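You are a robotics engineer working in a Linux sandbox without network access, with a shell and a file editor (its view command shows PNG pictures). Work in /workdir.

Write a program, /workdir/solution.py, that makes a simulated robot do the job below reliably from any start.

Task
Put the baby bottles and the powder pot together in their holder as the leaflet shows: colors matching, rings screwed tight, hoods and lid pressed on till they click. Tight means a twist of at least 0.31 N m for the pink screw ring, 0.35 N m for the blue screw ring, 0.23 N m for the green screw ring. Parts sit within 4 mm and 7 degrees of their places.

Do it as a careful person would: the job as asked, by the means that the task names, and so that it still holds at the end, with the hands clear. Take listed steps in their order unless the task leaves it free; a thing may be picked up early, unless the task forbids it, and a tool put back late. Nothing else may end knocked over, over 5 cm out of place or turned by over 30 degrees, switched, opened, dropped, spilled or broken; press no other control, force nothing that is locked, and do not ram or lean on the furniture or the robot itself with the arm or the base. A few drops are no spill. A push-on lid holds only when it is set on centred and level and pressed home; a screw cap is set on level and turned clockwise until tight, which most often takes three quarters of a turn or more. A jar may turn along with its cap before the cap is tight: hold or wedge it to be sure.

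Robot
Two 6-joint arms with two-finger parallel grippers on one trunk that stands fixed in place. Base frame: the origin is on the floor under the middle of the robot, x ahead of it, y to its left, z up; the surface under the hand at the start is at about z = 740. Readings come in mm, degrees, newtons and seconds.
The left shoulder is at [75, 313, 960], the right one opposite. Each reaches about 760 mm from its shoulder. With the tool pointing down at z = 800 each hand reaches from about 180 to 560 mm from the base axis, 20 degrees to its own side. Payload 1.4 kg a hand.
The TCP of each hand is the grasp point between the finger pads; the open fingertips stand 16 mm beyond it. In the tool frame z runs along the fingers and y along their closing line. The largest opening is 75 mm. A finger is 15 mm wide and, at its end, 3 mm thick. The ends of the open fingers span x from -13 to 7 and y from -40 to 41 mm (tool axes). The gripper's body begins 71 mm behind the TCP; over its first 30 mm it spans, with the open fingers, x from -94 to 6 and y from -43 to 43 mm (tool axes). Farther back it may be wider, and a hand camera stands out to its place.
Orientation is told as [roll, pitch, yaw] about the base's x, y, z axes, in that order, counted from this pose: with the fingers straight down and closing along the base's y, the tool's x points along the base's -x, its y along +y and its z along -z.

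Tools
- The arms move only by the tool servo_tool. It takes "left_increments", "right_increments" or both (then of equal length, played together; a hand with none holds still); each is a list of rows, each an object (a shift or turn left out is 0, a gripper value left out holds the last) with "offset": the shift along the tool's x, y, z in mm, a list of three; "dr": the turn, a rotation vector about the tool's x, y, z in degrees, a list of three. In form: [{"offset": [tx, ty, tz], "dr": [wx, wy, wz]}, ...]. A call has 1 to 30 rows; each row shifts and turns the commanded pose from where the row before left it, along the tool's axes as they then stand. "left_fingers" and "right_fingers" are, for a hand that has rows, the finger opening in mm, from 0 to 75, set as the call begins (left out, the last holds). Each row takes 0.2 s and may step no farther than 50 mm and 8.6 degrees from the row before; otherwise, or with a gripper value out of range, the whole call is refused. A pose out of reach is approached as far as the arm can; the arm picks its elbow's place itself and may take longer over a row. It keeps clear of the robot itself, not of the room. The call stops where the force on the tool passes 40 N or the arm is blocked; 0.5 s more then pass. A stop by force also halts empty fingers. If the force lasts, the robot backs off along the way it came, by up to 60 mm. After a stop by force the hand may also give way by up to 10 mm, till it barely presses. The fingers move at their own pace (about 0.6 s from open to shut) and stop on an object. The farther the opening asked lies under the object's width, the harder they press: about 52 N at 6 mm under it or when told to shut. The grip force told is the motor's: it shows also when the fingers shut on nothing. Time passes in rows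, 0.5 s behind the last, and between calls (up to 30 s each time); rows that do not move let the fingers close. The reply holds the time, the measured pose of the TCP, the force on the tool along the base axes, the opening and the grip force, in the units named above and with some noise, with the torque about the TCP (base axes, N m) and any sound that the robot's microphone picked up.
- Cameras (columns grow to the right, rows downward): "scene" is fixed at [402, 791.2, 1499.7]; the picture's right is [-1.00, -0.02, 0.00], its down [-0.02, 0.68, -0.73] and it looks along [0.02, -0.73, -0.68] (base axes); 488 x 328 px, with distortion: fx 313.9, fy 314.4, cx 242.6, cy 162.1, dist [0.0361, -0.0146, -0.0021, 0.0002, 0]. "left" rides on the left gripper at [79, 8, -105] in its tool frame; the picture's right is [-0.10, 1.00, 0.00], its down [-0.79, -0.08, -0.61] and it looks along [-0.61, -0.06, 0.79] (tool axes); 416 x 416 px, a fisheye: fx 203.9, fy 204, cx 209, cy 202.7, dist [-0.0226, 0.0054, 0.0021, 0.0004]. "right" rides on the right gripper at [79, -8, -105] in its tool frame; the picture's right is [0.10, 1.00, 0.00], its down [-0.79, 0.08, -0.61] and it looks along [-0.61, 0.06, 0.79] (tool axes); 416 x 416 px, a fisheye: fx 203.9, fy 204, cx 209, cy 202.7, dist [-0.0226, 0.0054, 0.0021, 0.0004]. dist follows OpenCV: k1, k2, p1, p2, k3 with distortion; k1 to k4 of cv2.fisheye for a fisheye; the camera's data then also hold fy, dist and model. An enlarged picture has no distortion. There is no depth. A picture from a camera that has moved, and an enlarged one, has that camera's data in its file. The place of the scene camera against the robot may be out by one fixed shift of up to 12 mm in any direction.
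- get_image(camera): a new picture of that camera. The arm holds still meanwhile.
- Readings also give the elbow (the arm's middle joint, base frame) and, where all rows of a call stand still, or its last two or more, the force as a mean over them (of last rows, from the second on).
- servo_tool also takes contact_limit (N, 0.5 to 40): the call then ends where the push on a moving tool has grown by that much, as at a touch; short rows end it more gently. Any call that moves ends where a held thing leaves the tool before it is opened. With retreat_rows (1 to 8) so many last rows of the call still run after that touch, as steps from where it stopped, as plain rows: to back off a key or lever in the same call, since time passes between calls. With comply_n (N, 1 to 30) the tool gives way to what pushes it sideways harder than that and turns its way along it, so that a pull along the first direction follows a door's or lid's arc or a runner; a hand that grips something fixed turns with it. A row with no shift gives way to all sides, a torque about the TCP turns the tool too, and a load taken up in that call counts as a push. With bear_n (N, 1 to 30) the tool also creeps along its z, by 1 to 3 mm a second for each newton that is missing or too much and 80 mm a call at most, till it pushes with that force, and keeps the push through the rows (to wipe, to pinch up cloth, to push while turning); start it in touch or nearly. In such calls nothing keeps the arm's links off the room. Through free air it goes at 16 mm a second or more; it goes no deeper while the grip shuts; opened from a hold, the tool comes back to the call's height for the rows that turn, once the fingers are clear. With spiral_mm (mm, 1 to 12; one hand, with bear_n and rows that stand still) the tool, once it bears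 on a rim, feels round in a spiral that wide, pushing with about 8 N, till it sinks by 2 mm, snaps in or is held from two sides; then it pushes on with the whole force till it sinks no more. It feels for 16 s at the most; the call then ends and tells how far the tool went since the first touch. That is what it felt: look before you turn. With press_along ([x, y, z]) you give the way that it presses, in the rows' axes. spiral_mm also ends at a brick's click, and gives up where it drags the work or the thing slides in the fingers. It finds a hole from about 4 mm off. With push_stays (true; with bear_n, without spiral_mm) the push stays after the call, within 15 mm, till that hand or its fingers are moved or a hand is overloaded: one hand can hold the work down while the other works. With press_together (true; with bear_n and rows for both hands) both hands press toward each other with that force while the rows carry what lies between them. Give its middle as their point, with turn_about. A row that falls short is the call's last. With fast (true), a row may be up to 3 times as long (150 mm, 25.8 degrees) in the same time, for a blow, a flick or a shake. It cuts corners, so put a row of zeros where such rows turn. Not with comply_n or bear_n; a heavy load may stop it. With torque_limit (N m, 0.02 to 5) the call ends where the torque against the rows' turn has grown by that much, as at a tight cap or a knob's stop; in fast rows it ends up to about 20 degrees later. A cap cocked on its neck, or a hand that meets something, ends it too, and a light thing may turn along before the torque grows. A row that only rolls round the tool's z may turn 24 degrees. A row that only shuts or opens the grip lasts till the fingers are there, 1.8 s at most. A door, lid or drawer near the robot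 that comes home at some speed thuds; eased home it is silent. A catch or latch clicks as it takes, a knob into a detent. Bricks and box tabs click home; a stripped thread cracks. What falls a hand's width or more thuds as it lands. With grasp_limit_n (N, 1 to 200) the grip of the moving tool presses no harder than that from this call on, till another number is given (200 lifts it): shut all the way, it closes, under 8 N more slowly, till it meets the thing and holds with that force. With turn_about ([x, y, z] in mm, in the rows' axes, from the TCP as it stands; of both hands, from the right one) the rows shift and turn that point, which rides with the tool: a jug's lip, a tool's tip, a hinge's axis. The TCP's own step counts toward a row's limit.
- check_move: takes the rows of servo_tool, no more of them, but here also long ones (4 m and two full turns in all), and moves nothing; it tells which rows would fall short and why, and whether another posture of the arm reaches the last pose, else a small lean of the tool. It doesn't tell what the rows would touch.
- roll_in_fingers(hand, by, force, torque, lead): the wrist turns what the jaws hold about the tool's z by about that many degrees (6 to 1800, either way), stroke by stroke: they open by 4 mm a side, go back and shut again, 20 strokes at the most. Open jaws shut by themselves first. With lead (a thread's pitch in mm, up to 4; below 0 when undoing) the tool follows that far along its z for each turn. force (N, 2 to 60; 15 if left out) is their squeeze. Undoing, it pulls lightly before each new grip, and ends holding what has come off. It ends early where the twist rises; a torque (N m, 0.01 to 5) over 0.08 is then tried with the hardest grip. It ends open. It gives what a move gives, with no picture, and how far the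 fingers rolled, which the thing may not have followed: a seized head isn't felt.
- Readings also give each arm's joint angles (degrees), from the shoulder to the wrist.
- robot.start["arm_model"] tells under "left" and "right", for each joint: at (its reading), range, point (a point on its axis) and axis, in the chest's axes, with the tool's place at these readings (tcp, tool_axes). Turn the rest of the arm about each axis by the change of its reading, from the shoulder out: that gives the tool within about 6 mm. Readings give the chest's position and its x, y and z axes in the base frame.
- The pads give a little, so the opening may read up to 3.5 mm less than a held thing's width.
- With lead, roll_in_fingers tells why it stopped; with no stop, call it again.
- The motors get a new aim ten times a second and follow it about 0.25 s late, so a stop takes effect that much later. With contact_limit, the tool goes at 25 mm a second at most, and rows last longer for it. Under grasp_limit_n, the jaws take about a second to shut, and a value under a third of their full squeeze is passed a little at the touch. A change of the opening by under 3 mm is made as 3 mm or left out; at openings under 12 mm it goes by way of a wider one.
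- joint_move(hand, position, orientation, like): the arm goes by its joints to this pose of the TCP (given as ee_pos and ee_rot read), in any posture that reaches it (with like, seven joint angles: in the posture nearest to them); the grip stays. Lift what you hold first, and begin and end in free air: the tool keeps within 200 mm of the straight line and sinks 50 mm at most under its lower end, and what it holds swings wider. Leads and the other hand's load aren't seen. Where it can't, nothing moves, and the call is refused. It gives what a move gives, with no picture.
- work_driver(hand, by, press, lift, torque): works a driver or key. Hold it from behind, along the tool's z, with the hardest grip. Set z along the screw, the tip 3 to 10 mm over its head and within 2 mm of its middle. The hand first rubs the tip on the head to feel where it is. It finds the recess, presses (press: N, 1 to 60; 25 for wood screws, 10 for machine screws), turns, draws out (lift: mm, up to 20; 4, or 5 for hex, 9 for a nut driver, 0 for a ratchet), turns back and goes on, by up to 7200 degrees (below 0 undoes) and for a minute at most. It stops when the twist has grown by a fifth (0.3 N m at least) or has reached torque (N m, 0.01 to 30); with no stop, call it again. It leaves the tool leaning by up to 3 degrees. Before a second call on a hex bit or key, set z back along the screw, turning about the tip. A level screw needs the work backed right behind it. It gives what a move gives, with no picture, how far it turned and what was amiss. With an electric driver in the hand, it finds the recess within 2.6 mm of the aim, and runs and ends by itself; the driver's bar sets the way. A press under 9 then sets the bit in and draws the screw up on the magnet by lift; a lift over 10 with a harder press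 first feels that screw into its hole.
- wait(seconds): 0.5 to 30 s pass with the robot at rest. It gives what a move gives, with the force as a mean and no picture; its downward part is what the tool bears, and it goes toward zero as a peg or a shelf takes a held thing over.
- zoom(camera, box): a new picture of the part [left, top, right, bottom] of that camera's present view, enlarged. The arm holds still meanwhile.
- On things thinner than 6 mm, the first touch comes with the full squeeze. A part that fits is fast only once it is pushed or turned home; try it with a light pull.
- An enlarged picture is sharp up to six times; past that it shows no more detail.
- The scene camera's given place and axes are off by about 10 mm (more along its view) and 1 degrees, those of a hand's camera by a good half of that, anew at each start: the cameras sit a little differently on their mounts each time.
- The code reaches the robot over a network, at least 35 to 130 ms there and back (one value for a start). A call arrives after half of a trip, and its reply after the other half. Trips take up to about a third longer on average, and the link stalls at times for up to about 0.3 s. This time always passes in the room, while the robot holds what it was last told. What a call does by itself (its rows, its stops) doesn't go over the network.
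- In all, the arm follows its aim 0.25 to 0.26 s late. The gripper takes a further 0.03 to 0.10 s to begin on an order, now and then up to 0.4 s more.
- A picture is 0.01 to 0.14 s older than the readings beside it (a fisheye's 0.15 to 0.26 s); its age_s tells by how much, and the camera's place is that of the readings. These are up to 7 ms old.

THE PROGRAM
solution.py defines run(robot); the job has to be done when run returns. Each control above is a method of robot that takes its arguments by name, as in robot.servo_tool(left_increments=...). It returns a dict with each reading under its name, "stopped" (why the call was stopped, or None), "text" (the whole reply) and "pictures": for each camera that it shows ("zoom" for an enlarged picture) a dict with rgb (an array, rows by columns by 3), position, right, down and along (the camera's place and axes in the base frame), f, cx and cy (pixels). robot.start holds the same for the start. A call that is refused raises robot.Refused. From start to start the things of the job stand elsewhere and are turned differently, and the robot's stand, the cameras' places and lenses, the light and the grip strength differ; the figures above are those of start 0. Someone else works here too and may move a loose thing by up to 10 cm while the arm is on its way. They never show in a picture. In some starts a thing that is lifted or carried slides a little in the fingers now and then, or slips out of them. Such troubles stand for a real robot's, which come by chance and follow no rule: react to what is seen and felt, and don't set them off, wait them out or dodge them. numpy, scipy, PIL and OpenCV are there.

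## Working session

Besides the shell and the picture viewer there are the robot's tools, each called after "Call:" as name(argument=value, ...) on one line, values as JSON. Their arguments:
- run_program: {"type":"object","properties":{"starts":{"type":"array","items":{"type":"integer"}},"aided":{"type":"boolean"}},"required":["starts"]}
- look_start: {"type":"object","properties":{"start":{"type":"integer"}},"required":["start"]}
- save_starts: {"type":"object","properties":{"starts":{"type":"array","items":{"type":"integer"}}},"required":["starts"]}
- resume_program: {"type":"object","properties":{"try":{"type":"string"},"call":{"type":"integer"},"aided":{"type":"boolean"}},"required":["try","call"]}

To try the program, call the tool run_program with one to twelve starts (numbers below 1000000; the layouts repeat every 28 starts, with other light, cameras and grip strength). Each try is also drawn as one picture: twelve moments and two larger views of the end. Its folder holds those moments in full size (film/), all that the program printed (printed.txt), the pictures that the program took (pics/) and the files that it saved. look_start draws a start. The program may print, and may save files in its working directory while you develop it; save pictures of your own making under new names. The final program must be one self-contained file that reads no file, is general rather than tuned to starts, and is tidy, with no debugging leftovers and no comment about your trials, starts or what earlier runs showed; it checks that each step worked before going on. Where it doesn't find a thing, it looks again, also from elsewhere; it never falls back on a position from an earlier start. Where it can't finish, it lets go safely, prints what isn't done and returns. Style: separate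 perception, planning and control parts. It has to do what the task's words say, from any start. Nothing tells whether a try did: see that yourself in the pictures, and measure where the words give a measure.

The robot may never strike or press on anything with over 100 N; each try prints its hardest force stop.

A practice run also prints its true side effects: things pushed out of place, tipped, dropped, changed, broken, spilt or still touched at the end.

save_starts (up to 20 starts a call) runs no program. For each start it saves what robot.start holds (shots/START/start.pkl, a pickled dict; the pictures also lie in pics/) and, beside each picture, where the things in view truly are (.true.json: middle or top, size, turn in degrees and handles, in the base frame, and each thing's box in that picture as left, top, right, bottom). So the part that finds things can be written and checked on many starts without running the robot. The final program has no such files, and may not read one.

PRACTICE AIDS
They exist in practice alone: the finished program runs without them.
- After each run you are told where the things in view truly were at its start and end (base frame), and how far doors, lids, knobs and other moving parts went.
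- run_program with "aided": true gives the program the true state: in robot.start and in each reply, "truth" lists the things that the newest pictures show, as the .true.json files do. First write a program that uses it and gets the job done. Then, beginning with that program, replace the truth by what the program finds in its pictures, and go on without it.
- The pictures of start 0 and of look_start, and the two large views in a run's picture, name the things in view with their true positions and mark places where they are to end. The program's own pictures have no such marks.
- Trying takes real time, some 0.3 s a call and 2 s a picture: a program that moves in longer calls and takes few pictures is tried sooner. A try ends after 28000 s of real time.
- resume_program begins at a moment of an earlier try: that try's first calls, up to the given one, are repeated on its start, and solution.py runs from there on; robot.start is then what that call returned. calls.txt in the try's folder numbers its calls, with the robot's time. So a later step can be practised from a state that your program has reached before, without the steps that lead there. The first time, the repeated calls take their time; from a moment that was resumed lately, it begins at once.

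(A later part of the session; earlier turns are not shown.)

```bash
cd /workdir; sed -n 420,680p src/j_job.py
```

```text
        part.pose, part.well = part.seated(well).pose, well
        self.release(arm, max(lift, 50.0))
        if part.kind not in PUSH_ON or part not in self.fast:
            self.inspect(arm, part, seat - HANDLING[part.kind].early * (part.kind != "ring") * Z)

    def inspect(self, arm, part, seat):
        """Makes sure that a part sits on its seat; one that does not counts as loose again."""
        expected = part.at(pose(seat))
        found, score = fit_seated(arm.close_up([expected], 16), expected, self.planner.others(part))
        miss = (found.centre - expected.centre) / (2.0 if part.kind == "vent" else 1.0)
        askew = angle_between(found.axis, Z) > (16 if part.kind == "vent" else 8)
        high = miss[2] > HANDLING[part.kind].leeway + 2 and part.kind not in ("ring", "teat")
        if score > 0.35 and length(flat(miss)) < 10 and not high and not askew:
            return
        self.hops[part] += 1
        part.pose, part.well = shifted(found.pose, flat(part.foot - seat)), None
        self.unsure |= score < 0.35
        raise Mishap("it does not sit right")

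    def carry(self, carry):
        arm = self.arms[carry.hand]
        if not self.take(arm, carry):
            self.failures[carry.part.name] += 0.4
        elif carry.goal.well:
            self.seat(arm, carry.goal.well)
        else:
            self.hops[carry.part] += 1
            self.relay(arm, carry.goal)
            self.holder_set |= carry.part.kind == "well"

    # ----- Screwing and pressing -----

    def screw(self, arm, stroke):
        """One stroke: grips the ring and turns it under a push."""
        handling = HANDLING["ring"]
        if not arm.grip(handling):
            raise Mishap("the fingers did not get hold of it")
        self.check(arm, arm.push(handling.depth * Z, RING_PUSH))
        self.check(arm, arm.move(arm.model.joints(stroke[1:]), 47.0, pushing=True))
        arm.open(handling.opening)

    def screw_down(self, ring):
        """Turns a ring till the bottle turns along in its well; from then on the stack is one feeder."""
        hand, stroke = self.planner.somehow(self.planner.stroke, ring)
        arm, handling, stack = self.arms[hand], HANDLING["ring"], self.planner.stack(ring.well)
        self.travel(arm, shifted(stroke[0], handling.lift * Z), handling.opening)
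        if self.glance(arm) > 20:
            return
        seen, score = fit_tilted(arm.close_up([ring], 12), ring.at(shifted(ring.pose, 4 * Z)),
                                 self.planner.others(ring), 10.0, (10, 10, 3), 0.0)
        if score < 0.35:
            raise self.doubt(stack)
        stroke = shifted(self.planner.stroke(ring, [hand])[1], flat(seen.foot - ring.foot))
        self.travel(arm, shifted(stroke[0], handling.lift * Z), handling.opening)
        self.descend(arm, stroke[0], handling.lift)
        for count in range(int(np.ceil(THREAD / (10 * len(stroke) - 10)))):
            if count:
                self.check(arm, arm.move(arm.model.joints(stroke[::-1]), 47.0))
            self.screw(arm, stroke)
        self.rise(arm, handling.lift)
        self.parts[:] = self.planner.others(*stack[1:]) + [Part("feeder", ring.colour, pose()).seated(ring.well)]
        self.planner.stacks[ring.colour] = ("feeder", "hood")

    def steady(self, helper, grip):
        """The second hand looks at the feeder that the first one holds, and grips its body."""
        feeder, = self.carried()
        self.check(helper, helper.line(grip @ pose(-60 * Z), speed=20.0))
        seen, score = fit_tilted(helper.close_up([feeder], 12), feeder, self.planner.others(feeder), 14.0, 8, 2.0)
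        if score < 0.3:
            raise Mishap("the second hand does not see it")
        grip = shifted(grip, apply(seen.pose, STEADYING.height * Z) - apply(grip, STEADYING.depth * Z))
        self.check(helper, helper.line(grip @ pose(-40 * Z), grip, speed=10.0))
        helper.centre(np.zeros(3), grip[:3, 3], 1.8)
        if not helper.grip(STEADYING):
            raise Mishap("the second hand did not get hold of it")

    def twist(self, arm, helper):
        """Turns the ring of a steadied feeder well past the torque asked for; tells if it got there.

        The joints' friction adds to the torque read at the ring and takes from that read at the bottle.
        """
        feeder, = self.carried()
        axis, centre, tight = feeder.axis, feeder.centre, TIGHT[feeder.colour]
        efforts = {own.hand: (apply(inverse(own.tool), centre), way * RING_PUSH * axis, way * (2 * tight + 0.1) * axis)
                   for own, way in ((arm, -1), (helper, 1))}
        firsts, turns, idle, most = (arm.tool, helper.tool), np.zeros(2), 0.0, 0.0
        self.check(arm, self.body.exert(efforts))
        for _ in range(int(TWIST / 4)):
            step = np.clip(idle + SQUEEZE + 2 - np.ptp(turns), 3, 6)
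            goal = turned(firsts[0], turn(-min(turns[0] + step, TWIST) * axis), centre)
            self.check(arm, arm.line(goal, speed=12.0, rest=2, pushing=True))
            turns = np.array([turn_vector(first[:3, :3] @ own.tool[:3, :3].T) @ axis
                              for own, first in zip((arm, helper), firsts)])
            felt = np.subtract(arm.reading("ft_torque"), helper.reading("ft_torque")) @ axis / 2
            most = max(most, felt)
            idle = np.ptp(turns) if most < 0.2 else idle
            if np.ptp(turns) - idle > SQUEEZE + 7 * (most < 1.5 * tight + 0.1) or felt > 1.1:
                break
        return most > 1.35 * tight + 0.08

    def tighten(self, feeder):
        """Lifts a feeder out of its well, tightens its ring between both hands and puts it back."""
        well, carry = feeder.well, self.planner.somehow(self.planner.lifting, feeder)
        arm, helper = self.arms[carry.hand], self.arms[OTHER[carry.hand]]
        if carry.part is not feeder:
            return self.carry(carry)
        if not self.take(arm, carry):
            raise Mishap("it has moved")
        self.look_at_held(arm)
        tool, grip = self.planner.meeting(self.hold)
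        self.travel(arm, tool)
        self.look_at_held(arm)
        self.follow(helper, grip @ pose(-STAND_OFF * Z), WIDEST)
        try:
            self.steady(helper, grip)
            if self.twist(arm, helper):
                self.fast.add(feeder)
        finally:
            self.body.exert({arm.hand: IDLE, helper.hand: IDLE})
            helper.open(WIDEST)
            helper.line(helper.tool @ pose(-45 * Z), grip @ pose(-STAND_OFF * Z), speed=20.0)
        self.seat(arm, well)
        if feeder not in self.fast:
            raise Mishap("it does not get tight")

    def press_home(self, part):
        """Presses on the top of a hood or lid that has not clicked yet; if that fails, it is to be set on anew."""
        hand, tool = self.planner.touch(part)
        arm, heard = self.arms[hand], len(self.body.sounds)
        self.travel(arm, shifted(tool, 40 * Z), 0.0)
        if self.glance(arm) > 20:
            return
        seat = self.look_at_stack(arm, [part.well, part])
        if seat is None:
            raise self.doubt([part.well, part])
        tool = shifted(self.planner.touch(part)[1], flat(seat - part.well.foot))
        self.check(arm, arm.line(tool, speed=10.0))
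        clicked = self.press(arm, FINGERTIP * Z, heard)
        self.rise(arm, 40.0)
        if not clicked:
            part.well = None
            raise Mishap("it does not click")
        self.fast.add(part)

    # ----- The steps in their order -----

    def done(self, part):
        return not part.loose and (part in self.fast or part.kind not in PUSH_ON + ("ring", "feeder"))

    def next_part(self):
        """The first part in the leaflet's order that is not done and whose stack is ready for it."""
        ready = []
        for part in self.parts:
            if self.done(part) or self.failures[part.name] >= ATTEMPTS * (2 if part.kind in ("vent", "teat") else 1):
                continue
            well = part.well or self.planner.well_for(part)
            below = [p for p in self.planner.stack(well)[1:] if p is not part and self.done(p)]
            if len(below) == self.planner.stacks[well.colour].index(part.kind):
                ready.append(part)
        return min(ready, default=None,
                   key=lambda p: (STEPS.index(p.kind), p.loose, -self.hops[p], strain(p.centre).min()))

    def prepare(self):
        """The carry that has to come before the holder is filled, if there is one."""
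        if any(part.well for part in self.parts) or self.failures["holder"] >= ATTEMPTS:
            self.planner.site = self.planner.wells
            return None
        carry = None if self.holder_set else self.planner.somehow(self.planner.holder_carry)
        if carry is None:
            self.holder_set, self.planner.site = True, self.planner.wells
        return carry or self.planner.somehow(self.planner.rescue)

    def step(self):
        """Takes the next step; tells False when there is none left."""
        name, carry, self.planner.grace = "holder", None, 0.0
        for arm in self.arms.values():
            arm.command = None
        try:
            if self.unsure:
                self.look_round()
            carry = self.prepare()
            if carry is None:
                part = self.next_part()
                if part is None:
                    self.unsure = bool(self.missing) and self.surveys < 6
                    return self.unsure
                name = part.name
                if not part.loose:
                    {"ring": self.screw_down, "feeder": self.tighten}.get(part.kind, self.press_home)(part)
                    return True
                carry = self.planner.somehow(self.planner.next_carry, part, self.hops[part])
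            self.carry(carry)
        except SETBACKS as setback:
            print(f"{name}: {setback}")
            self.failures[name] += 1
            self.planner.failed += [carry] if carry else []
            self.let_go()
        return True

    def put_away(self, arm):
        end = self.planner.refuge(self.hold, arm.tool)
        if end is None:
            raise Mishap("there is no room to put it down")
        self.travel(arm, shifted(end, 40 * Z))
        self.lay_down(arm, end)

    def put_aside(self, arm):
        """Takes what the hand holds, as it hangs there, over a free place and lowers it."""
        self.carried()
        for ways in itertools.islice(self.planner.resting_places(self.hold.part), 40):
            tool = shifted(arm.tool, flat(ways[0].centre - self.hold.part.centre)) if ways else None
            if ways and joint_room(arm.model.joints(tool)) > 5:
                self.travel(arm, tool)
                break
        self.put_down_here(arm)

    def put_down_here(self, arm):
        """Lowers what the hand holds till it touches something."""
        self.rise(arm, TABLE - min(part.skin[:, 2].min() for part in self.carried()), contact_limit=8)
        self.unsure = True
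        self.release(arm, 60.0)

    def withdraw(self, arm):
        self.hold = None
        if arm.tool[2, 3] < TABLE + 190:
            if arm.reading("grasp_force") > 2 and arm.opening > 2:
                arm.open(min(arm.opening + 14, WIDEST))
            self.rise(arm, 55.0)

    def let_go(self):
        """Puts down whatever a hand holds and takes the hands clear of the parts."""
        for remedy in (self.put_away, self.put_aside, self.put_down_here):
            if self.hold:
                attempt(remedy, self.arms[self.hold.hand])
        for arm in self.arms.values():
            attempt(self.withdraw, arm)

    def assemble(self):
        self.take_stock()
        for _ in range(MOST_STEPS):
            if not self.step():
                break
        for arm in self.arms.values():
            attempt(self.park, arm)

    def report(self):
        undone = [f"{colour} {kind} (not found)" for kind, colour in self.missing]
        undone += [part.name for part in self.parts if not self.done(part)]
        print("Not done: " + ", ".join(undone) if undone else "All parts are in their places, tight and clicked.")


def run(robot):
    job = Job(robot)
    attempt(job.assemble)
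    job.report()
```

```bash
cd /workdir; sed -n 1,540p src/h_plan.py | cut -c1-200 | head -c 29500
```

```text
# =============================================================================
# Planning
# =============================================================================

SPINS = np.arange(0.0, 360.0, 10.0)
BLOCKER_COST = 8.0
HOP_COST = 3.0
ROLLING = ("bottle", "feeder", "pot", "hood")
TWIST = 50.0
RING_PUSH = 18.0   # a ring binds unless it is pushed onto its bottle
STAND_OFF = 140.0
OTHER = {"left": "right", "right": "left"}


@dataclass
class Handling:
    """How a kind of part is gripped and set in its place."""
    height: float   # of the grip on the part's axis
    depth: float    # of the grip beyond the TCP
    floor: float    # the height on the part that the fingertips stay over
    width: float
    opening: float
    force: float
    early: float    # how far over its last height it is let go
    gate: float     # how far over that it has to be centred
    lift: float     # how far over that it is clear of its stack
    leeway: float   # how far over that it may seem to be when it is in its place
    ease: float     # the lean of the tool that begins to make setting it in place harder
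    leans: tuple = ((-60, 70),)
    skew: float = 0.0   # of the fingers' closing line against the square to the part's axis
    least: float = 0.0   # the opening that the fingers shut to at most
    give: float = 4.0   # by how much the opening may differ from the width
    care: float = 1.0   # how much an awkward posture counts when it is set in its place
    push: float = 0.0   # how hard it may have to be pressed to go home

    def __post_init__(self):
        self.lean = np.concatenate([np.arange(low, high + 1, 2.5) for low, high in self.leans])
        lean = self.lean[:, None] + 0 * SPINS
        tip = (FINGERTIP - self.depth) * np.cos(np.radians(lean)) + 8.0 * np.abs(np.sin(np.radians(lean)))
        height = np.maximum(self.height, self.floor + tip)
        rotations = about(2, SPINS) @ about(0, self.skew) @ tool_rotation(0.0, lean)
        self.grasps = pose(height[..., None] * Z, rotations) @ pose(-self.depth * Z)


HANDLING = {
    "bottle": Handling(72.0, 8.0, 0.0, 51.3, 68, 40, 0.0, 30, 55, 12.0, 28),
    "pot": Handling(40.0, 8.0, 30.0, 51.5, 68, 40, 0.0, 30, 55, 12.0, 28),
    "vent": Handling(87.5, 8.0, 0.0, 33.5, 48, 22, 8.0, 9, 100, 5.0, 40, ((-110, 135),)),
    "teat": Handling(9.0, 10.5, 9.0, 22.4, 44, 8, 7.0, 10, 33, 5.5, 9, least=22.0, give=2.4, care=2.5),
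    "ring": Handling(7.0, 10.5, 2.5, 51.3, 66, 45, 6.4, 16, 62, 6.5, 15),
    "feeder": Handling(107.5, 8.0, 96.0, 51.3, 66, 59, 0.0, 30, 55, 12.0, 22),
    "hood": Handling(24.0, 6.0, 10.0, 50.3, 66, 40, 0.0, 13, 56, 7.5, 14, give=8.0, push=25.0),
    "lid": Handling(7.0, 10.5, 2.5, 51.3, 66, 59, 0.0, 13, 40, 6.0, 14, push=25.0),
    "well": Handling(12.0, 8.0, 5.0, 63.7, 74, 59, 0.0, 0, 45, 0.0, 45),
}
# Grips that only serve to bring a part out of a tight or a far place: a vent's tube, its head with the very
# fingertips, a ring's collar, a teat's tip, and the side of what has fallen over.
SPARE_GRIPS = {
    **{kind: [replace(HANDLING[kind], leans=((-135, -62.5), (72.5, 135)))] for kind in ROLLING},
    "vent": [Handling(48.0, 11.5, 0.0, 7.4, 24, 22, 0.0, 0, 0, 0.0, 45, ((-135, -65), (82.5, 135))),
             *(replace(HANDLING["vent"], depth=10.5, opening=45, skew=skew) for skew in (-12.0, 12.0))],
    "ring": [Handling(18.0, 11.5, 16.0, 43.0, 58, 25, 0.0, 0, 0, 0.0, 45, ((-60, 57.5),))],
    "teat": [Handling(29.0, 11.0, 0.0, 10.0, 32, 8, 0.0, 0, 0, 0.0, 45, give=6.0)],
}
# The second hand's grip on a feeder's body while the ring is tightened.
STEADYING = Handling(42.0, 1.0, 0.0, 51.3, 75, 59, 0.0, 0, 0, 0.0, 0, ((-90, -90),))


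class Mishap(Exception):
    """A step did not go as planned."""


@dataclass
class Carry:
    """One hand takes a part and sets it down. grasp is the tool in the part's frame, end the tool's last pose."""
    hand: str
    part: Part
    handling: Handling
    lean: float
    grasp: np.ndarray
    goal: Part
    end: np.ndarray
    cost: float


@dataclass
class Hold:
    """A part in a hand. inside is its pose in tool axes now, taken the same at first, origin its former pose."""
    hand: str
    part: Part
    handling: Handling
    inside: np.ndarray
    taken: np.ndarray
    origin: np.ndarray

    @property
    def foot(self):
        return self.inside[:3, 3]

    @property
    def skin(self):
        """The load's surface in tool axes; a well stands for the whole holder."""
        offsets = WELL_OFFSETS - WELL_OFFSETS[WELL_ORDER.index(self.part.colour)] if self.part.kind == "well" else [0]
        return np.vstack([apply(self.inside, self.part.shape.skin + offset * X) for offset in offsets])


def approach_height(part):
    """How far over its grasp the open fingers are clear of a part."""
    handling = HANDLING[part.kind]
    if part.axis[2] < 0.9:
        return max(45.0, part.shape.radius + 36)
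    return max(handling.lift, 45.0, part.shape.height - handling.height + 22)


def strain(points):
    """A quick guess, for each hand, of how awkward it is to work at points on the table."""
    radius = np.array([length(flat(points - arm_base(hand))) for hand in SIDE])
    return (np.maximum(radius - 440, 0) / 90) ** 2 + (np.maximum(290 - radius, 0) / 60) ** 2


def cheapest(costs):
    return min(own.min() for own in costs.values())


def longest_run(flags):
    """First index and length of the longest run of true flags round a circle."""
    twice = np.r_[flags, flags]
    return max(((i, int(np.argmin(np.r_[twice[i:i + len(flags)], False]))) for i in range(len(flags))),
               key=lambda run: run[1])


def hands_apart(hand, tools, other_tool):
    """The gap between the two open hands, for each pose of one of them."""
    (own, own_radii), (other, other_radii) = (gripper_balls(h, WIDEST) for h in (hand, OTHER[hand]))
    distances = length(apply(tools, own)[:, :, None] - apply(other_tool, other))
    return (distances - other_radii - own_radii[:, None]).min((1, 2))


def overreach(hand, q, opening, push):
    """How deep the commanded pose lies in the robot's own body, which it refuses, when the tool pushes down."""
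    middles, radii = gripper_balls(hand, opening)
    commands = forward(hand, q + GIVE * joint_torques(hand, q, np.zeros(3), -push * Z))
    return (radii - body_distance(apply(commands, middles))).max(1)


def paced(hand, route, speed):
    """Joint angles along a route, one set for each row of at most speed mm."""
    knots = np.linspace(0, len(route) - 1, 24 * (len(route) - 1) + 1)
    fine = np.stack([np.interp(knots, np.arange(len(route)), column) for column in route.T], 1)
    poses = forward(hand, fine)
    steps = inverse(poses[:-1]) @ poses[1:]
    cost = np.maximum(length(steps[:, :3, 3]), 6.0 * length(turn_vector(steps[:, :3, :3])))
    done = np.r_[0, np.cumsum(cost + 1e-6)]
    count = int(np.ceil(done[-1] / speed))
    count += min(count - 1, 2)
    pace = np.minimum(np.minimum(np.arange(1, count + 1), np.arange(count, 0, -1)), 3.0)
    marks = np.cumsum(pace) / pace.sum() * done[-1]
    return np.stack([np.interp(marks, done, column) for column in fine.T], 1)


class Planner:
    """Chooses grasps, resting places and ways for the arms.

    site holds the wells as they are to stand, stacks the kinds of part that go into each, and failed the carries
    that went wrong, so that they are next tried in another way. grace is by how much the margins are narrowed.
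    """

    def __init__(self, models, room, parts):
        self.models, self.room, self.parts = models, room, parts
        self.site, self.stacks, self.failed, self.grace = self.wells, dict(STACKS), [], 0.0
        self.front = min(part.centre[0] for part in parts)

    @property
    def wells(self):
        return [part for part in self.parts if part.kind == "well"]

    def others(self, *parts):
        return [other for other in self.parts if other not in parts]

    def moving_with(self, part):
        return self.wells if part.kind == "well" else [part]

    def stack(self, well):
        return [well] + sorted((p for p in self.parts if p.well is well), key=lambda p: STEPS.index(p.kind))

    def later(self, part, well):
        """What will stand round a part when its turn comes."""
        step = STEPS.index(part.kind)
        stacks = [Part(kind, own.colour, pose()).seated(own) for own in self.site for kind in self.stacks[own.colour]
                  if STEPS.index(kind) < step + (own is not well)]
        return self.site + stacks + [p for p in self.others(part) if p.loose and STEPS.index(p.kind) >= step]

    def gaps(self, hand, q, opening, obstacles, load=np.zeros((0, 3))):
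        """How far the arm and its load stay from the table, the robot's body, the room and each obstacle."""
        middles, radii = gripper_balls(hand, opening)
        tools, joints = self.models[hand].tool(q), arm_chain(hand, q)[1]
        forearm = joints[:, 3:4] + np.array([[0.0], [0.25], [0.5]]) * (joints[:, 2:3] - joints[:, 3:4])
        points = np.concatenate([forearm, apply(tools, np.vstack([middles, load]))], 1)
        radii = np.r_[np.full(3, 38.0), radii, np.zeros(len(load))]
        gaps = np.full((3 + len(obstacles), len(q)), 99.0)
        gaps[0] = (points[..., 2] - TABLE - radii).min(1)
        gaps[1] = (body_distance(points) - radii)[:, 3:].min(1)
        gaps[2] = (self.room.distance(points) - radii).min(1)
        for row, part in zip(gaps[3:], obstacles):
            near = (length(points[:, ::3] - part.centre) < 150).any(1)
            row[near] = (part.shape.distance(apply(inverse(part.pose), points[near])) - radii).min(1)
        return gaps

    def rate(self, hand, tools, lift, opening, obstacles, ease, push=0.0, under_way=False):
        """The cost of working at each tool pose, coming down from lift mm above it; inf where that can't be.

        A plan that is under way has narrower margins, so that it need not be given up for a small correction.
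        """
        model, grace = self.models[hand], min(self.grace + 3.0 * under_way, 7.0)
        q, high = model.nearest(tools, self.grace), model.nearest(shifted(tools, lift * Z), 2 * grace)
        room = np.minimum(joint_room(q), joint_room(high)) + grace / 2
        fit = (room > 2.5) & (np.minimum(q[..., 2], high[..., 2]) > 21 - grace) & (np.abs(tools[..., 2, 1]) < 0.65)
        costs = np.full(fit.shape, np.inf)
        if fit.any():
            q, gaps = q[fit], self.gaps(hand, q[fit], opening, obstacles) + grace
            price = np.r_[np.inf, np.inf, [BLOCKER_COST if part.loose else np.inf for part in obstacles]]
            leaning = (angle_between(tools[fit][:, :3, 2], -Z) / ease) ** 2 + 6 * tools[fit][:, 2, 1] ** 2
            cramped = 1.5 * ramp(room[fit], 14, 2) ** 2 + 0.3 * (q[:, 5] / 90) ** 2
            stretched = 2 * ramp(q[:, 2], 55, 21) ** 2 + 4 * ramp(q[:, 2], 40, 21) ** 2
            crowded = (2 * ramp(gaps[1:], 16, 2) ** 2 + np.where(gaps[1:] < 2, price[:, None], 0)).sum(0)
            crowded += 12 * ramp(overreach(hand, q, opening, push), 0, 30) if push else 0
            costs[fit] = np.where(gaps[0] < max(1.5, grace - 2), np.inf, leaning + cramped + stretched + crowded)
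        return costs

    def picks(self, part, obstacles, handling=None):
        """For each hand, the costs of taking the part or of setting it down there, by lean and spin."""
        handling = handling or HANDLING[part.kind]
        tools = part.frame @ handling.grasps
        askew = np.abs(SPINS % 180 - 90) * (part.kind == "well")   # the holder is best gripped along its length
        tools[:, askew > 30] = np.nan
        if part.kind == "well":
            obstacles = obstacles + [part.at(part.pose @ pose(way * WELL_PITCH * X)) for way in (-1, 1)]
        return {hand: self.rate(hand, tools, approach_height(part), handling.opening, obstacles, 45) + (askew / 15) ** 2
                for hand in SIDE}

    def seats(self, goal, obstacles):
        handling = HANDLING[goal.kind]
        tools = shifted(goal.frame @ handling.grasps, handling.early * Z)
        blind = 4 * ramp(handling.lean, 58, 75)[:, None]   # the camera then looks past the stack
        terms = handling.lift, handling.opening, obstacles, handling.ease, handling.push
        return {hand: handling.care * self.rate(hand, tools, *terms) + blind for hand in SIDE}

    def still_fits(self, carry):
        """Whether a carry's grasp can be taken as things now stand."""
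        part, opening = carry.part, carry.handling.opening
        obstacles = [p.at(p.pose, fixed=True) for p in self.others(*self.moving_with(part))]
        tools = (part.frame @ carry.grasp)[None]
        return np.isfinite(self.rate(carry.hand, tools, 30.0, opening, obstacles, 45, under_way=True)[0])

    def stance(self, hold, goal, now):
        """The tool pose that sets a held part down at its goal, not far from the pose now; None if there is none."""
        handling, spins = hold.handling, np.arange(0.0, 1 if goal.kind == "well" else 360, 5.0)
        tools = goal.frame @ pose(rotation=about(2, spins)) @ inverse(hold.inside)
        tips = apply(tools[0], gripper_balls(hold.hand, handling.width)[0])[:, 2].min()
        tools = shifted(tools, Z * (handling.early if goal.well else np.clip(TABLE + 2 - tips, 0, 8)))
        obstacles = [p.at(p.pose, fixed=True) for p in self.others(*self.moving_with(hold.part))]
        lift, ease, push = (handling.lift, handling.ease, handling.push) if goal.well else (30.0, 45, 0.0)
        costs = self.rate(hold.hand, tools, lift, handling.opening, obstacles, ease, push, under_way=True)
        costs += angle_between(tools[:, :3, 0], now[:3, 0]) / 120
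        return tools[costs.argmin()] if np.isfinite(costs.min()) else None

    def refuge(self, hold, now):
        """A tool pose that puts a held part back where it was, or else on a free place of the table."""
        part = hold.part.at(hold.origin)
        back = [[part]] if part.skin[:, 2].min() < TABLE + 12 else []
        free = list(itertools.islice(self.resting_places(hold.part), 60 * part.loose))
        places = free + back if part.kind == "teat" else back + free   # a teat is best taken anew from an easy place
        stances = (self.stance(replace(hold, inside=inside), rest, now)
                   for inside in (hold.inside, hold.taken) for ways in places for rest in ways)
        return next((tool for tool in stances if tool is not None), None)

    def touch(self, part):
        """The hand and the tool pose with which shut fingertips best rest on a part's top."""
        top = part.foot + part.shape.height * Z
        tools = pose(top, tool_rotation(SPINS, np.arange(0.0, 41.0, 5.0)[:, None])) @ pose(-FINGERTIP * Z)
        obstacles = [other for other in self.others(part) if other.well is not part.well]
        costs = {hand: self.rate(hand, tools, 30.0, 0.0, obstacles, 15, HANDLING[part.kind].push) for hand in SIDE}
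        hand = min(costs, key=lambda own: costs[own].min())
        if np.isinf(costs[hand].min()):
            raise Mishap("there is no room to press it")
        return hand, tools.reshape(-1, 4, 4)[costs[hand].argmin()]

    def viewpoint(self, hold, hover, top, tried):
        """A new tool pose near hover from which the camera looks down on a stack's top, past what the hand holds."""
        model, gripper = self.models[hold.hand], gripper_blocks(hold.handling.width)
        offsets = [radius * direction(SPINS[::3]) + height * Z for radius, height in ((52, 5), (52, 40), (30, 40))]
        tools = shifted(hover, np.vstack(offsets + [5 * Z]))
        q, rim = model.joints(tools), top.centre + (top.shape.radius + 4) * direction(SPINS[::2])
        gaps = self.gaps(hold.hand, np.nan_to_num(q), hold.handling.width, self.others(hold.part), hold.skin).min(0)
        costs = 3 * ramp(joint_room(q), 8, 0) + 99 * (joint_room(q) < 0) + 20 * ramp(gaps, 16, 0) ** 2
        costs += sum(2.0 * (length((tools - tool)[:, :3, 3]) < 40) for tool in tried)
        for index, tool in enumerate(tools):
            camera = tool @ model.mount
            sight = top.centre - camera[:3, 3]
            bodies = [(block, tool) for block in gripper] + [(hold.part.shape, tool @ hold.inside)]
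            askew = ((angle_between(sight, -Z) - 14) / 22) ** 2 + (angle_between(sight, camera[:3, 2]) / 45) ** 4
            costs[index] += askew + 6 * occluded(camera[:3, 3], rim, bodies).mean() + (tool - hover)[2, 3] / 60
        return tools[costs.argmin()]

    def join(self, part, picks, goal, places, handling=None):
        """The best carry. Both ends share the lean; only for the holder they share the spin, too."""
        handling, options = handling or HANDLING[part.kind], []
        for hand in SIDE:
            rest = places[hand] if part.kind == "well" else places[hand].min(1, keepdims=True)
            total = picks[hand] + rest
            for failed in (carry for carry in self.failed if carry.part is part and carry.hand == hand):
                total = total + 1.5 * ramp(np.abs(handling.lean - failed.lean), 12, 0)[:, None]
            row, spin = np.unravel_index(total.argmin(), total.shape)
            last = spin if part.kind == "well" else places[hand][row].argmin()
            end = shifted(goal.frame @ handling.grasps[row, last], handling.early * Z * bool(goal.well))
            options.append(Carry(hand, part, handling, handling.lean[row], handling.grasps[row, spin], goal, end,
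                                 total[row, spin]))
        return min(options, key=lambda carry: carry.cost)

    def resting_places(self, part, well=None, reserved=np.zeros((0, 3))):
        """Free places on the table for a part on its way to a well, the most promising first."""
        spots = np.array(box(np.arange(self.front, 620, 22.0), np.arange(-500, 501, 22.0), [TABLE]))
        taken = np.vstack([other.skin for other in self.others(part) + self.site] + [reserved])
        margin = np.minimum(length(flat(spots[:, None] - taken)).min(1), self.room.space(spots) + 6) - part.shape.reach
        promise = ((strain(part.centre)[:, None] + 0.4 * strain(spots)).min(0) + length(spots - part.centre) / 600
                   + (strain((well or part).foot)[:, None] + strain(spots)).min(0) + 2 * ramp(margin, 70, 15) ** 2)
        lying = part.kind == "vent" or part.kind in ROLLING and abs(part.axis[2]) < 0.9
        promise[(margin < 18) | (length(flat(spots - part.centre)) < 45) & (not lying)] = np.inf
        while np.isfinite(promise.min()):
            spot = spots[promise.argmin()]
            promise[length(spots - spot) < 40] = np.inf
            ways = [part.at(resting_pose(spot - part.shape.centre[2] * direction(azimuth), azimuth,
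                                         *(FALLEN_RESTS | USUAL_RESTS)[part.kind][0]))
                    for azimuth in SPINS[::2] if lying]
            yield [part.at(pose(spot))][:part.kind != "vent"] + [
                way for way in ways
                if self.room.space(way.skin).min() > 10 and length(flat(way.skin[:, None] - taken)).min() > 14]

    def hop(self, part, reserved=np.zeros((0, 3))):
        """The carry to a resting place from which the part gets to its well best, at the cost of both."""
        well, others = self.well_for(part), self.others(part)
        grips = [(handling, self.picks(part, others, handling))
                 for handling in [HANDLING[part.kind]] + SPARE_GRIPS.get(part.kind, [])]
        handling, picks = min(grips, key=lambda grip: cheapest(grip[1]) + 3 * (grip is not grips[0]))
        later, goal = self.later(part, well), part.seated(well)
        seats, options = self.seats(goal, later), []
        for ways in itertools.islice(self.resting_places(part, well, reserved), 50 * np.isfinite(cheapest(picks))):
            for rest in ways:
                carry = self.join(part, picks, rest, self.picks(rest, others, handling), handling)
                if np.isfinite(carry.cost):
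                    carry.cost += min(self.join(rest, self.picks(rest, later), goal, seats).cost, 15.0)
                    options.append(carry)
            if len(options) >= (10 if part.axis[2] > 0.9 and part.kind != "vent" else 40):
                break
        return min(options, key=lambda carry: carry.cost, default=None)

    def well_for(self, part):
        """The well that a loose part is meant for: the one it is over, or else by its rank from right to left."""
        alike = sorted((p for p in self.parts if p.loose and p.name == part.name), key=lambda p: p.centre[1])
        filled = [p.well.colour for p in self.parts if p.kind == part.kind and p.well]
        colours = [c for c in WELL_ORDER if (part.kind, part.colour) in kit({c: self.stacks[c]}) and c not in filled]
        wells = sorted((well for well in self.site if well.colour in colours), key=lambda well: well.foot[1])
        under = [w for w in wells if length(flat(w.foot - part.centre)) < 22 and part.centre[2] > TABLE + 70]
        return (under + [wells[alike.index(part)]])[0]

    def unblocked(self, carry, depth=0):
        """The carry itself or, where a loose part is in its way, the carry that takes that one aside."""
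        if carry is None or not np.isfinite(carry.cost) or depth > 3:
            raise Mishap("there is no way to take it")
        obstacles = [part for part in self.others(carry.part) if part.loose]
        tools = np.array([carry.part.frame @ carry.grasp, carry.end])
        opening = carry.handling.opening
        gaps = self.gaps(carry.hand, self.models[carry.hand].nearest(tools), opening, obstacles)[3:].min(1)
        if gaps.min(initial=99) >= 2:
            return carry
        blocker = obstacles[gaps.argmin()]
        reserved = apply(tools, gripper_balls(carry.hand, opening)[0]).reshape(-1, 3)
        return self.unblocked(self.hop(blocker, reserved), depth + 1)

    def somehow(self, plan, *arguments):
        """What a way of planning yields, with narrower margins if nothing else helps."""
        for grace in (0.0, 2.5, 5.0, 6.5):
            self.grace = grace
            with suppress(Mishap):
                return plan(*arguments)
        raise Mishap("there is no way to take it")

    def next_carry(self, part, hops):
        """The next carry on a loose part's way into the holder; hops tells how many it has had."""
        well, others = self.well_for(part), self.others(part)
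        picks, goal = self.picks(part, others), part.seated(well)
        carry = self.join(part, picks, goal, self.seats(goal, others))
        if carry.cost > HOP_COST * (1 + hops) + cheapest(picks) or np.isinf(carry.cost):
            hop = self.hop(part)
            if hop and hop.cost + HOP_COST * (1 + hops) < carry.cost:
                carry = hop
        return self.unblocked(carry)

    def rescue(self):
        """A carry that brings out a part which could not be taken once the holder is filled, if there is one."""
        for part in (p for p in self.parts if p.loose):
            well = self.well_for(part)
            later = cheapest(self.picks(part, self.later(part, well)))
            if later > 5 and later > 2 + cheapest(self.picks(part, self.others(part))):
                return self.unblocked(self.hop(part))
        return None

    def site_costs(self, feet):
        """For holders whose wells stand at the given feet, a guess of what the job would cost."""
        radius = np.array([length(flat(feet - arm_base(hand))) for hand in SIDE])
        screwing = ((np.maximum(radius - 440, 0) / 45) ** 2 + (np.maximum(290 - radius, 0) / 30) ** 2).min(0)
        costs = screwing[:, :3].sum(1) + 3 * (ramp(self.room.distance(feet + 60 * Z), 130, 50) ** 2).sum(1)
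        for part in (p for p in self.parts if p.loose):
            there = strain(feet[:, WELL_ORDER.index(self.well_for(part).colour)])
            direct = (np.maximum(strain(part.centre)[:, None], there) + 2 * there).min(0)
            costs += np.minimum(direct, HOP_COST + strain(part.centre).min() + 2 * there.min(0))
            gap = length(flat(feet[:, :, None] - part.skin[::3])).min((1, 2)) - 50
            costs += HOP_COST * np.where(gap < 6, 1.0, 0.2 * ramp(gap, 50, 6))
        return costs

    def holder_carry(self):
        """Chooses where the holder is to stand and tells the next carry toward that; none if it stands well."""
        wells = self.site = self.wells
        poses = np.array(box(np.arange(self.front, 540, 15.0), np.arange(-300, 301, 20.0), np.arange(-180, 180, 10.0)))
        feet = flat(poses)[:, None] + WELL_OFFSETS[:, None] * direction(poses[:, 2:]) + wells[0].foot[2] * Z
        swing = np.abs(wrap(poses[:, 2] - heading(wells[0].pose[:3, 0])))
        keep = (self.room.space(feet).min(1) > 48) & (swing < 115) & (feet[..., 0].min(1) >= self.front)
        costs = self.site_costs(feet[keep]) + 2 * HOP_COST + swing[keep] / 60
        staying = self.site_costs(np.array([[well.foot for well in wells]]))[0]
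        picks = {index: self.picks(wells[index], self.others(*wells)) for index in (1, 2)}
        for place in poses[keep][np.argsort(costs)[:min(200, np.sum(costs < staying))]]:
            site = holder_wells(flat(place), place[2])
            in_way = [part for part in self.others(*wells)
                      if min(length(flat(part.skin - well.foot)).min() for well in site) < 56]
            rest = [part for part in self.others(*wells, *in_way)]
            carry = min((self.join(wells[i], picks[i], site[i], self.picks(site[i], rest)) for i in picks),
                        key=lambda option: option.cost)
            if np.isfinite(carry.cost):
                self.site = site
                if not in_way:
                    return self.unblocked(carry)
                return self.unblocked(self.hop(in_way[0]))
        if staying > costs.min(initial=np.inf) + 25:
            raise Mishap("the holder is out of reach")
        return None

    @staticmethod
    def detours(start, goal):
        """Ways between two sets of joint angles, from the straight one to those that rise or draw the arm in."""
        up = np.array([0, -1, 0, 1, 0, 0])
        rises = sorted(itertools.product((0, 6, 13, 22), repeat=2), key=sum)
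        for first, second in rises:
            yield [start + first * up, goal + second * up]
        for drawn_in in ([10, 90, 70], [-8, 85, 80]):
            for first, second in rises:
                middle = [np.r_[q[0], drawn_in, 90, q[5]] for q in (start, goal)]
                yield [start + first * up, *middle, goal + second * up]

    def route(self, hand, start, goal, opening, obstacles, load, upright=None):
        """Joint angles on the clearest way through the air. upright is an axis of the tool that has to stay so."""
        model, best = self.models[hand], (-np.inf, None)
        for knots in self.detours(start, goal):
            knots = np.clip(knots, JOINT_MIN + 1, JOINT_MAX - 1)
            path = np.vstack([start, paced(hand, np.vstack([start, knots, goal]), 20.0)])
            tools = model.tool(path)
            if upright is not None:
                level = model.joints(turned(tools, align(tools[:, :3, :3] @ upright, Z), tools[:, :3, 3]))[1:-1]
                path[1:-1] = np.where(joint_room(level)[:, None] > 0, level, path[1:-1])
            gaps = self.gaps(hand, path, opening, obstacles, load)
            gone = np.r_[0, np.cumsum(length(np.diff(tools[:, :3, 3], axis=0)))]
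            wanted = np.minimum(gaps[:, :1] + 0.1 * gone, gaps[:, -1:] + 0.1 * (gone[-1] - gone)).clip(max=25)
            score = (gaps - wanted).min() + 3
            if score > best[0] + 1:
                best = (score, path[1:])
            if score >= 0:
                break
        return best[1]

    def stroke(self, ring, hands=SIDE):
        """The hand and the tool poses of the best clockwise stroke round a ring."""
        handling, options = HANDLING["ring"], []
        tools = ring.frame @ handling.grasps[np.isin(handling.lean, np.arange(0, 46, 5))]
        obstacles = [part for part in self.others(ring) if part.well is not ring.well]
        for hand in hands:
            for row, costs in zip(tools, self.rate(hand, tools, 50.0, handling.opening, obstacles, 20, RING_PUSH)):
                first, count = longest_run(costs < min(costs.min() + 3, BLOCKER_COST))
                run = (first + np.arange(count))[::-1][:19] % len(SPINS)
                if count > 4:
                    options.append((600 / (10 * len(run) - 10) + costs[run].mean(), hand, row[run]))
        if not options:
            raise Mishap("there is no room to turn it")
        return min(options, key=lambda option: option[0])[1:]

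    def lifting(self, feeder):
        """The carry that takes a feeder out of its well and back into it."""
        others = self.others(feeder)
        return self.unblocked(self.join(feeder, self.picks(feeder, others), feeder, self.seats(feeder, others)))

    def margins(self, hand, tools, obstacles, load=np.zeros((0, 3))):
        """For each pose of the open hand, the lesser of the degrees left to its joints and of the mm left round it."""
        q = self.models[hand].joints(tools)
        room = np.minimum(joint_room(q), np.nan_to_num(q[:, 2]) - 21)
        fit = room > 0
        if fit.any():
            room[fit] = np.minimum(room[fit], self.gaps(hand, q[fit], WIDEST, obstacles, load).min(0) - 15)
        return room

    def meeting(self, hold):
        """Where in the air a held feeder is best twisted: the pose of the tool that holds it and that of the other.

        The feede
```

```bash
cd /workdir; grep -n "class Part" -A75 src/b_models.py; grep -n "def judge" -A32 src/e_search.py; tail -c 1900 src/h_plan.py
```

```text
154:class Part:
155-    """A thing of the set. Its pose's z runs along its axis; well is the one that it sits in, once it does."""
156-    kind: str
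157-    colour: str
158-    pose: np.ndarray
159-    well: "Part" = None
160-
161-    @property
162-    def shape(self):
163-        return SHAPES[self.kind]
164-
165-    @property
166-    def foot(self):
167-        return self.pose[:3, 3]
168-
169-    @property
170-    def centre(self):
171-        return apply(self.pose, self.shape.centre)
172-
173-    @property
174-    def axis(self):
175-        return self.pose[:3, 2]
176-
177-    @property
178-    def skin(self):
179-        return apply(self.pose, self.shape.skin)
180-
181-    @property
182-    def name(self):
183-        return f"{self.colour} {self.kind}"
184-
185-    @property
186-    def loose(self):
187-        return self.kind != "well" and self.well is None
188-
189-    @property
190-    def frame(self):
191-        """The pose with its y level, and upright if it nearly is. A well keeps its x along the holder."""
192-        if self.axis[2] > 0.97:
193-            return pose(self.centre - self.shape.centre, about(2, heading(self.pose[:3, 0]) * (self.kind == "well")))
194-        return pose(self.foot, about(2, heading(self.axis)) @ about(1, angle_between(self.axis, Z)))
195-
196-    def at(self, place, fixed=False):
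197-        """A copy at another pose; a fixed one doesn't count as loose."""
198-        return Part(self.kind, self.colour, place, self.well or (self if fixed else None))
199-
200-    def seated(self, well):
201-        return Part(self.kind, self.colour, pose(well.foot + SEATS[self.kind] * Z), well)
202-
203-
204-class Block:
205-    """A convex body, given by its corners."""
206-
207-    def __init__(self, corners):
208-        self.middle = np.mean(corners, 0)
209-        self.span = length(corners - self.middle).max()
210-        self.planes = np.unique(ConvexHull(corners).equations.round(6), axis=0)
211-
212-    def hit(self, eye, rays):
213-        toward = rays @ self.planes[:, :3].T
214-        t = -(self.planes[:, :3] @ eye + self.planes[:, 3]) / np.where(np.abs(toward) < 1e-9, 1e-9, toward)
215-        enter, leave = np.where(toward < 0, t, -np.inf).max(1), np.where(toward >= 0, t, np.inf).min(1)
216-        return np.where((enter < leave) & (enter > 0), enter, np.inf), np.zeros(len(rays), int)
217-
218-
219-# One finger in tool axes, with y counted outward from its pad. The edges are those that its camera sees.
220-FINGER_EDGES = ([(-45.3, 1.9, -30), (-35.1, 1.2, -19), (-25, 0.5, -8), (-17.8, 0, 0), (-13.4, 0, 5), (-7.9, 0, 12)],
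221-                [(7.5, 0.5, 13), (7.5, 2, 13)],
222-                [(7.5, 2.5, 11), (7.7, 3.5, 4), (7.4, 5, -3), (7.4, 6.7, -13), (8.3, 12, -28), (8.2, 18.3, -43)])
223-FINGER_PIECES = (box([-8, 8], [-0.3, 3], [14]) + box([-30, 8], [-0.3, 7.2], [-13]),
224-                 box([-30, 8], [0, 7.2], [-13]) + box([-96, 9], [1, 28], [-58, -72]) + box([-96], [1, 12], [-46]))
225-PALM = (Block(box([-96, 10], [-48, 48], [-103, -62])), Block(box([-75, -12], [-32, 32], [-230, -100])))
226-FINGERTIP = 15.0
227-WIDEST = 75.0
228-
229-
57:def judge(picture, part, search, others=(), loose=6.0):
58-    """Fits a part near a guess and scores the fit from 0 to 1; loose tells how far its height may be off."""
59-    tilt = (3, 3, 10) if abs(part.axis[2]) < 0.9 else 0
60-    fit = fit_parts(picture, [part], search, (30, 30, loose), tilt, others)
61-    found = part.at(fit.motion @ part.pose)
62-    score = np.sqrt(fit.quality * overlap(picture, found, others)) * ramp(fit.share, 0.3, 0.7)
63-    return Sighting(picture, part.kind, part.colour, inverse(picture.camera) @ found.pose, float(score))
64-
65-
66-def detect(picture, wanted, known=(), thorough=False, fallen=False):
67-    """All that looks like one of the wanted (kind, colour) pairs and is none of the known parts."""
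68-    found, view = [], picture.open_view(known)
69-    for kind, colour in sorted(set(wanted)):
70-        part = Part(kind, colour, pose())
71-        rests = USUAL_RESTS.get(kind, [(0, 0)]) + fallen * FALLEN_RESTS.get(kind, [])
72-        for seeds, rest in itertools.product(patches(picture, part, view, thorough), rests):
73-            if 0 < rest[0] < 180 and len(seeds) > 8:
74-                seeds = seeds[::len(seeds) // 8]
75-            rough = [(overlap(picture, guess), guess)
76-                     for seed in seeds for guess in guesses(picture, part, seed, *rest)]
77-            rough.sort(key=lambda item: -item[0])
78-            found += [judge(picture, guess, 14.0, known) for score, guess in rough[:1 + 3 * thorough] if score > 0.12]
79-    return [sighting for sighting in found if sighting.score > 0.3]
80-
81-
82-def calibrate(pictures, tracks):
83-    """Adjusts the arm models so that all sightings of each part agree, and tells where the parts' centres lie."""
84-    models = list(dict.fromkeys(picture.model for picture in pictures))
85-    sightings = [sighting for track in tracks for sighting in track]
86-    owner = np.repeat(np.arange(len(tracks)), [len(track) for track in tracks])
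87-    hands = np.array([s.picture.model.hand for s in sightings])
88-    q, slack = (np.array([getattr(s.picture, key) for s in sightings]) for key in ("q", "slack"))
89-    seen = np.array([apply(s.seen, SHAPES[s.kind].centre) for s in sightings])
        room = np.minimum(joint_room(q), np.nan_to_num(q[:, 2]) - 21)
        fit = room > 0
        if fit.any():
            room[fit] = np.minimum(room[fit], self.gaps(hand, q[fit], WIDEST, obstacles, load).min(0) - 15)
        return room

    def meeting(self, hold):
        """Where in the air a held feeder is best twisted: the pose of the tool that holds it and that of the other.

        The feeder leans toward the side of the hand on its ring, so that both hands come from above.
        """
        helper, obstacles, count = OTHER[hold.hand], self.others(hold.part), len(SPINS)
        grips, holds = pose(rotation=about(2, SPINS)) @ inverse(hold.inside), STEADYING.grasps[0]
        swept = (np.arange(count)[:, None] - np.arange(int(TWIST / 10) + 1)) % count
        apart = hands_apart(hold.hand, grips, holds[0])[swept].min(-1)
        apart = apart[(np.arange(count) - np.arange(count)[:, None]) % count]
        options = []
        for x, y, z, azimuth in itertools.product((340, 390), (-40, 40), (930, 985, 1040), (105, 125)):
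            frame = pose([x, y, z], about(2, SIDE[hold.hand] * azimuth) @ about(1, 45)) @ pose(-hold.part.shape.centre)
            twisting = self.margins(hold.hand, frame @ grips, obstacles, hold.skin)[swept].min(-1)
            steadying = np.min([self.margins(helper, frame @ holds @ pose(-back * Z), obstacles) + back / 20
                                for back in (0, STAND_OFF / 2, STAND_OFF)], 0)
            scores = np.minimum(np.minimum(steadying[:, None], twisting), apart - 12)
            spin, own = np.unravel_index(scores.argmax(), scores.shape)
            if scores.max() > 2:
                options.append((min(scores.max(), 14) - z / 40, frame @ grips[own], frame @ holds[spin]))
        if not options:
            raise Mishap("there is no room for both hands")
        return max(options, key=lambda option: option[0])[1:]
```

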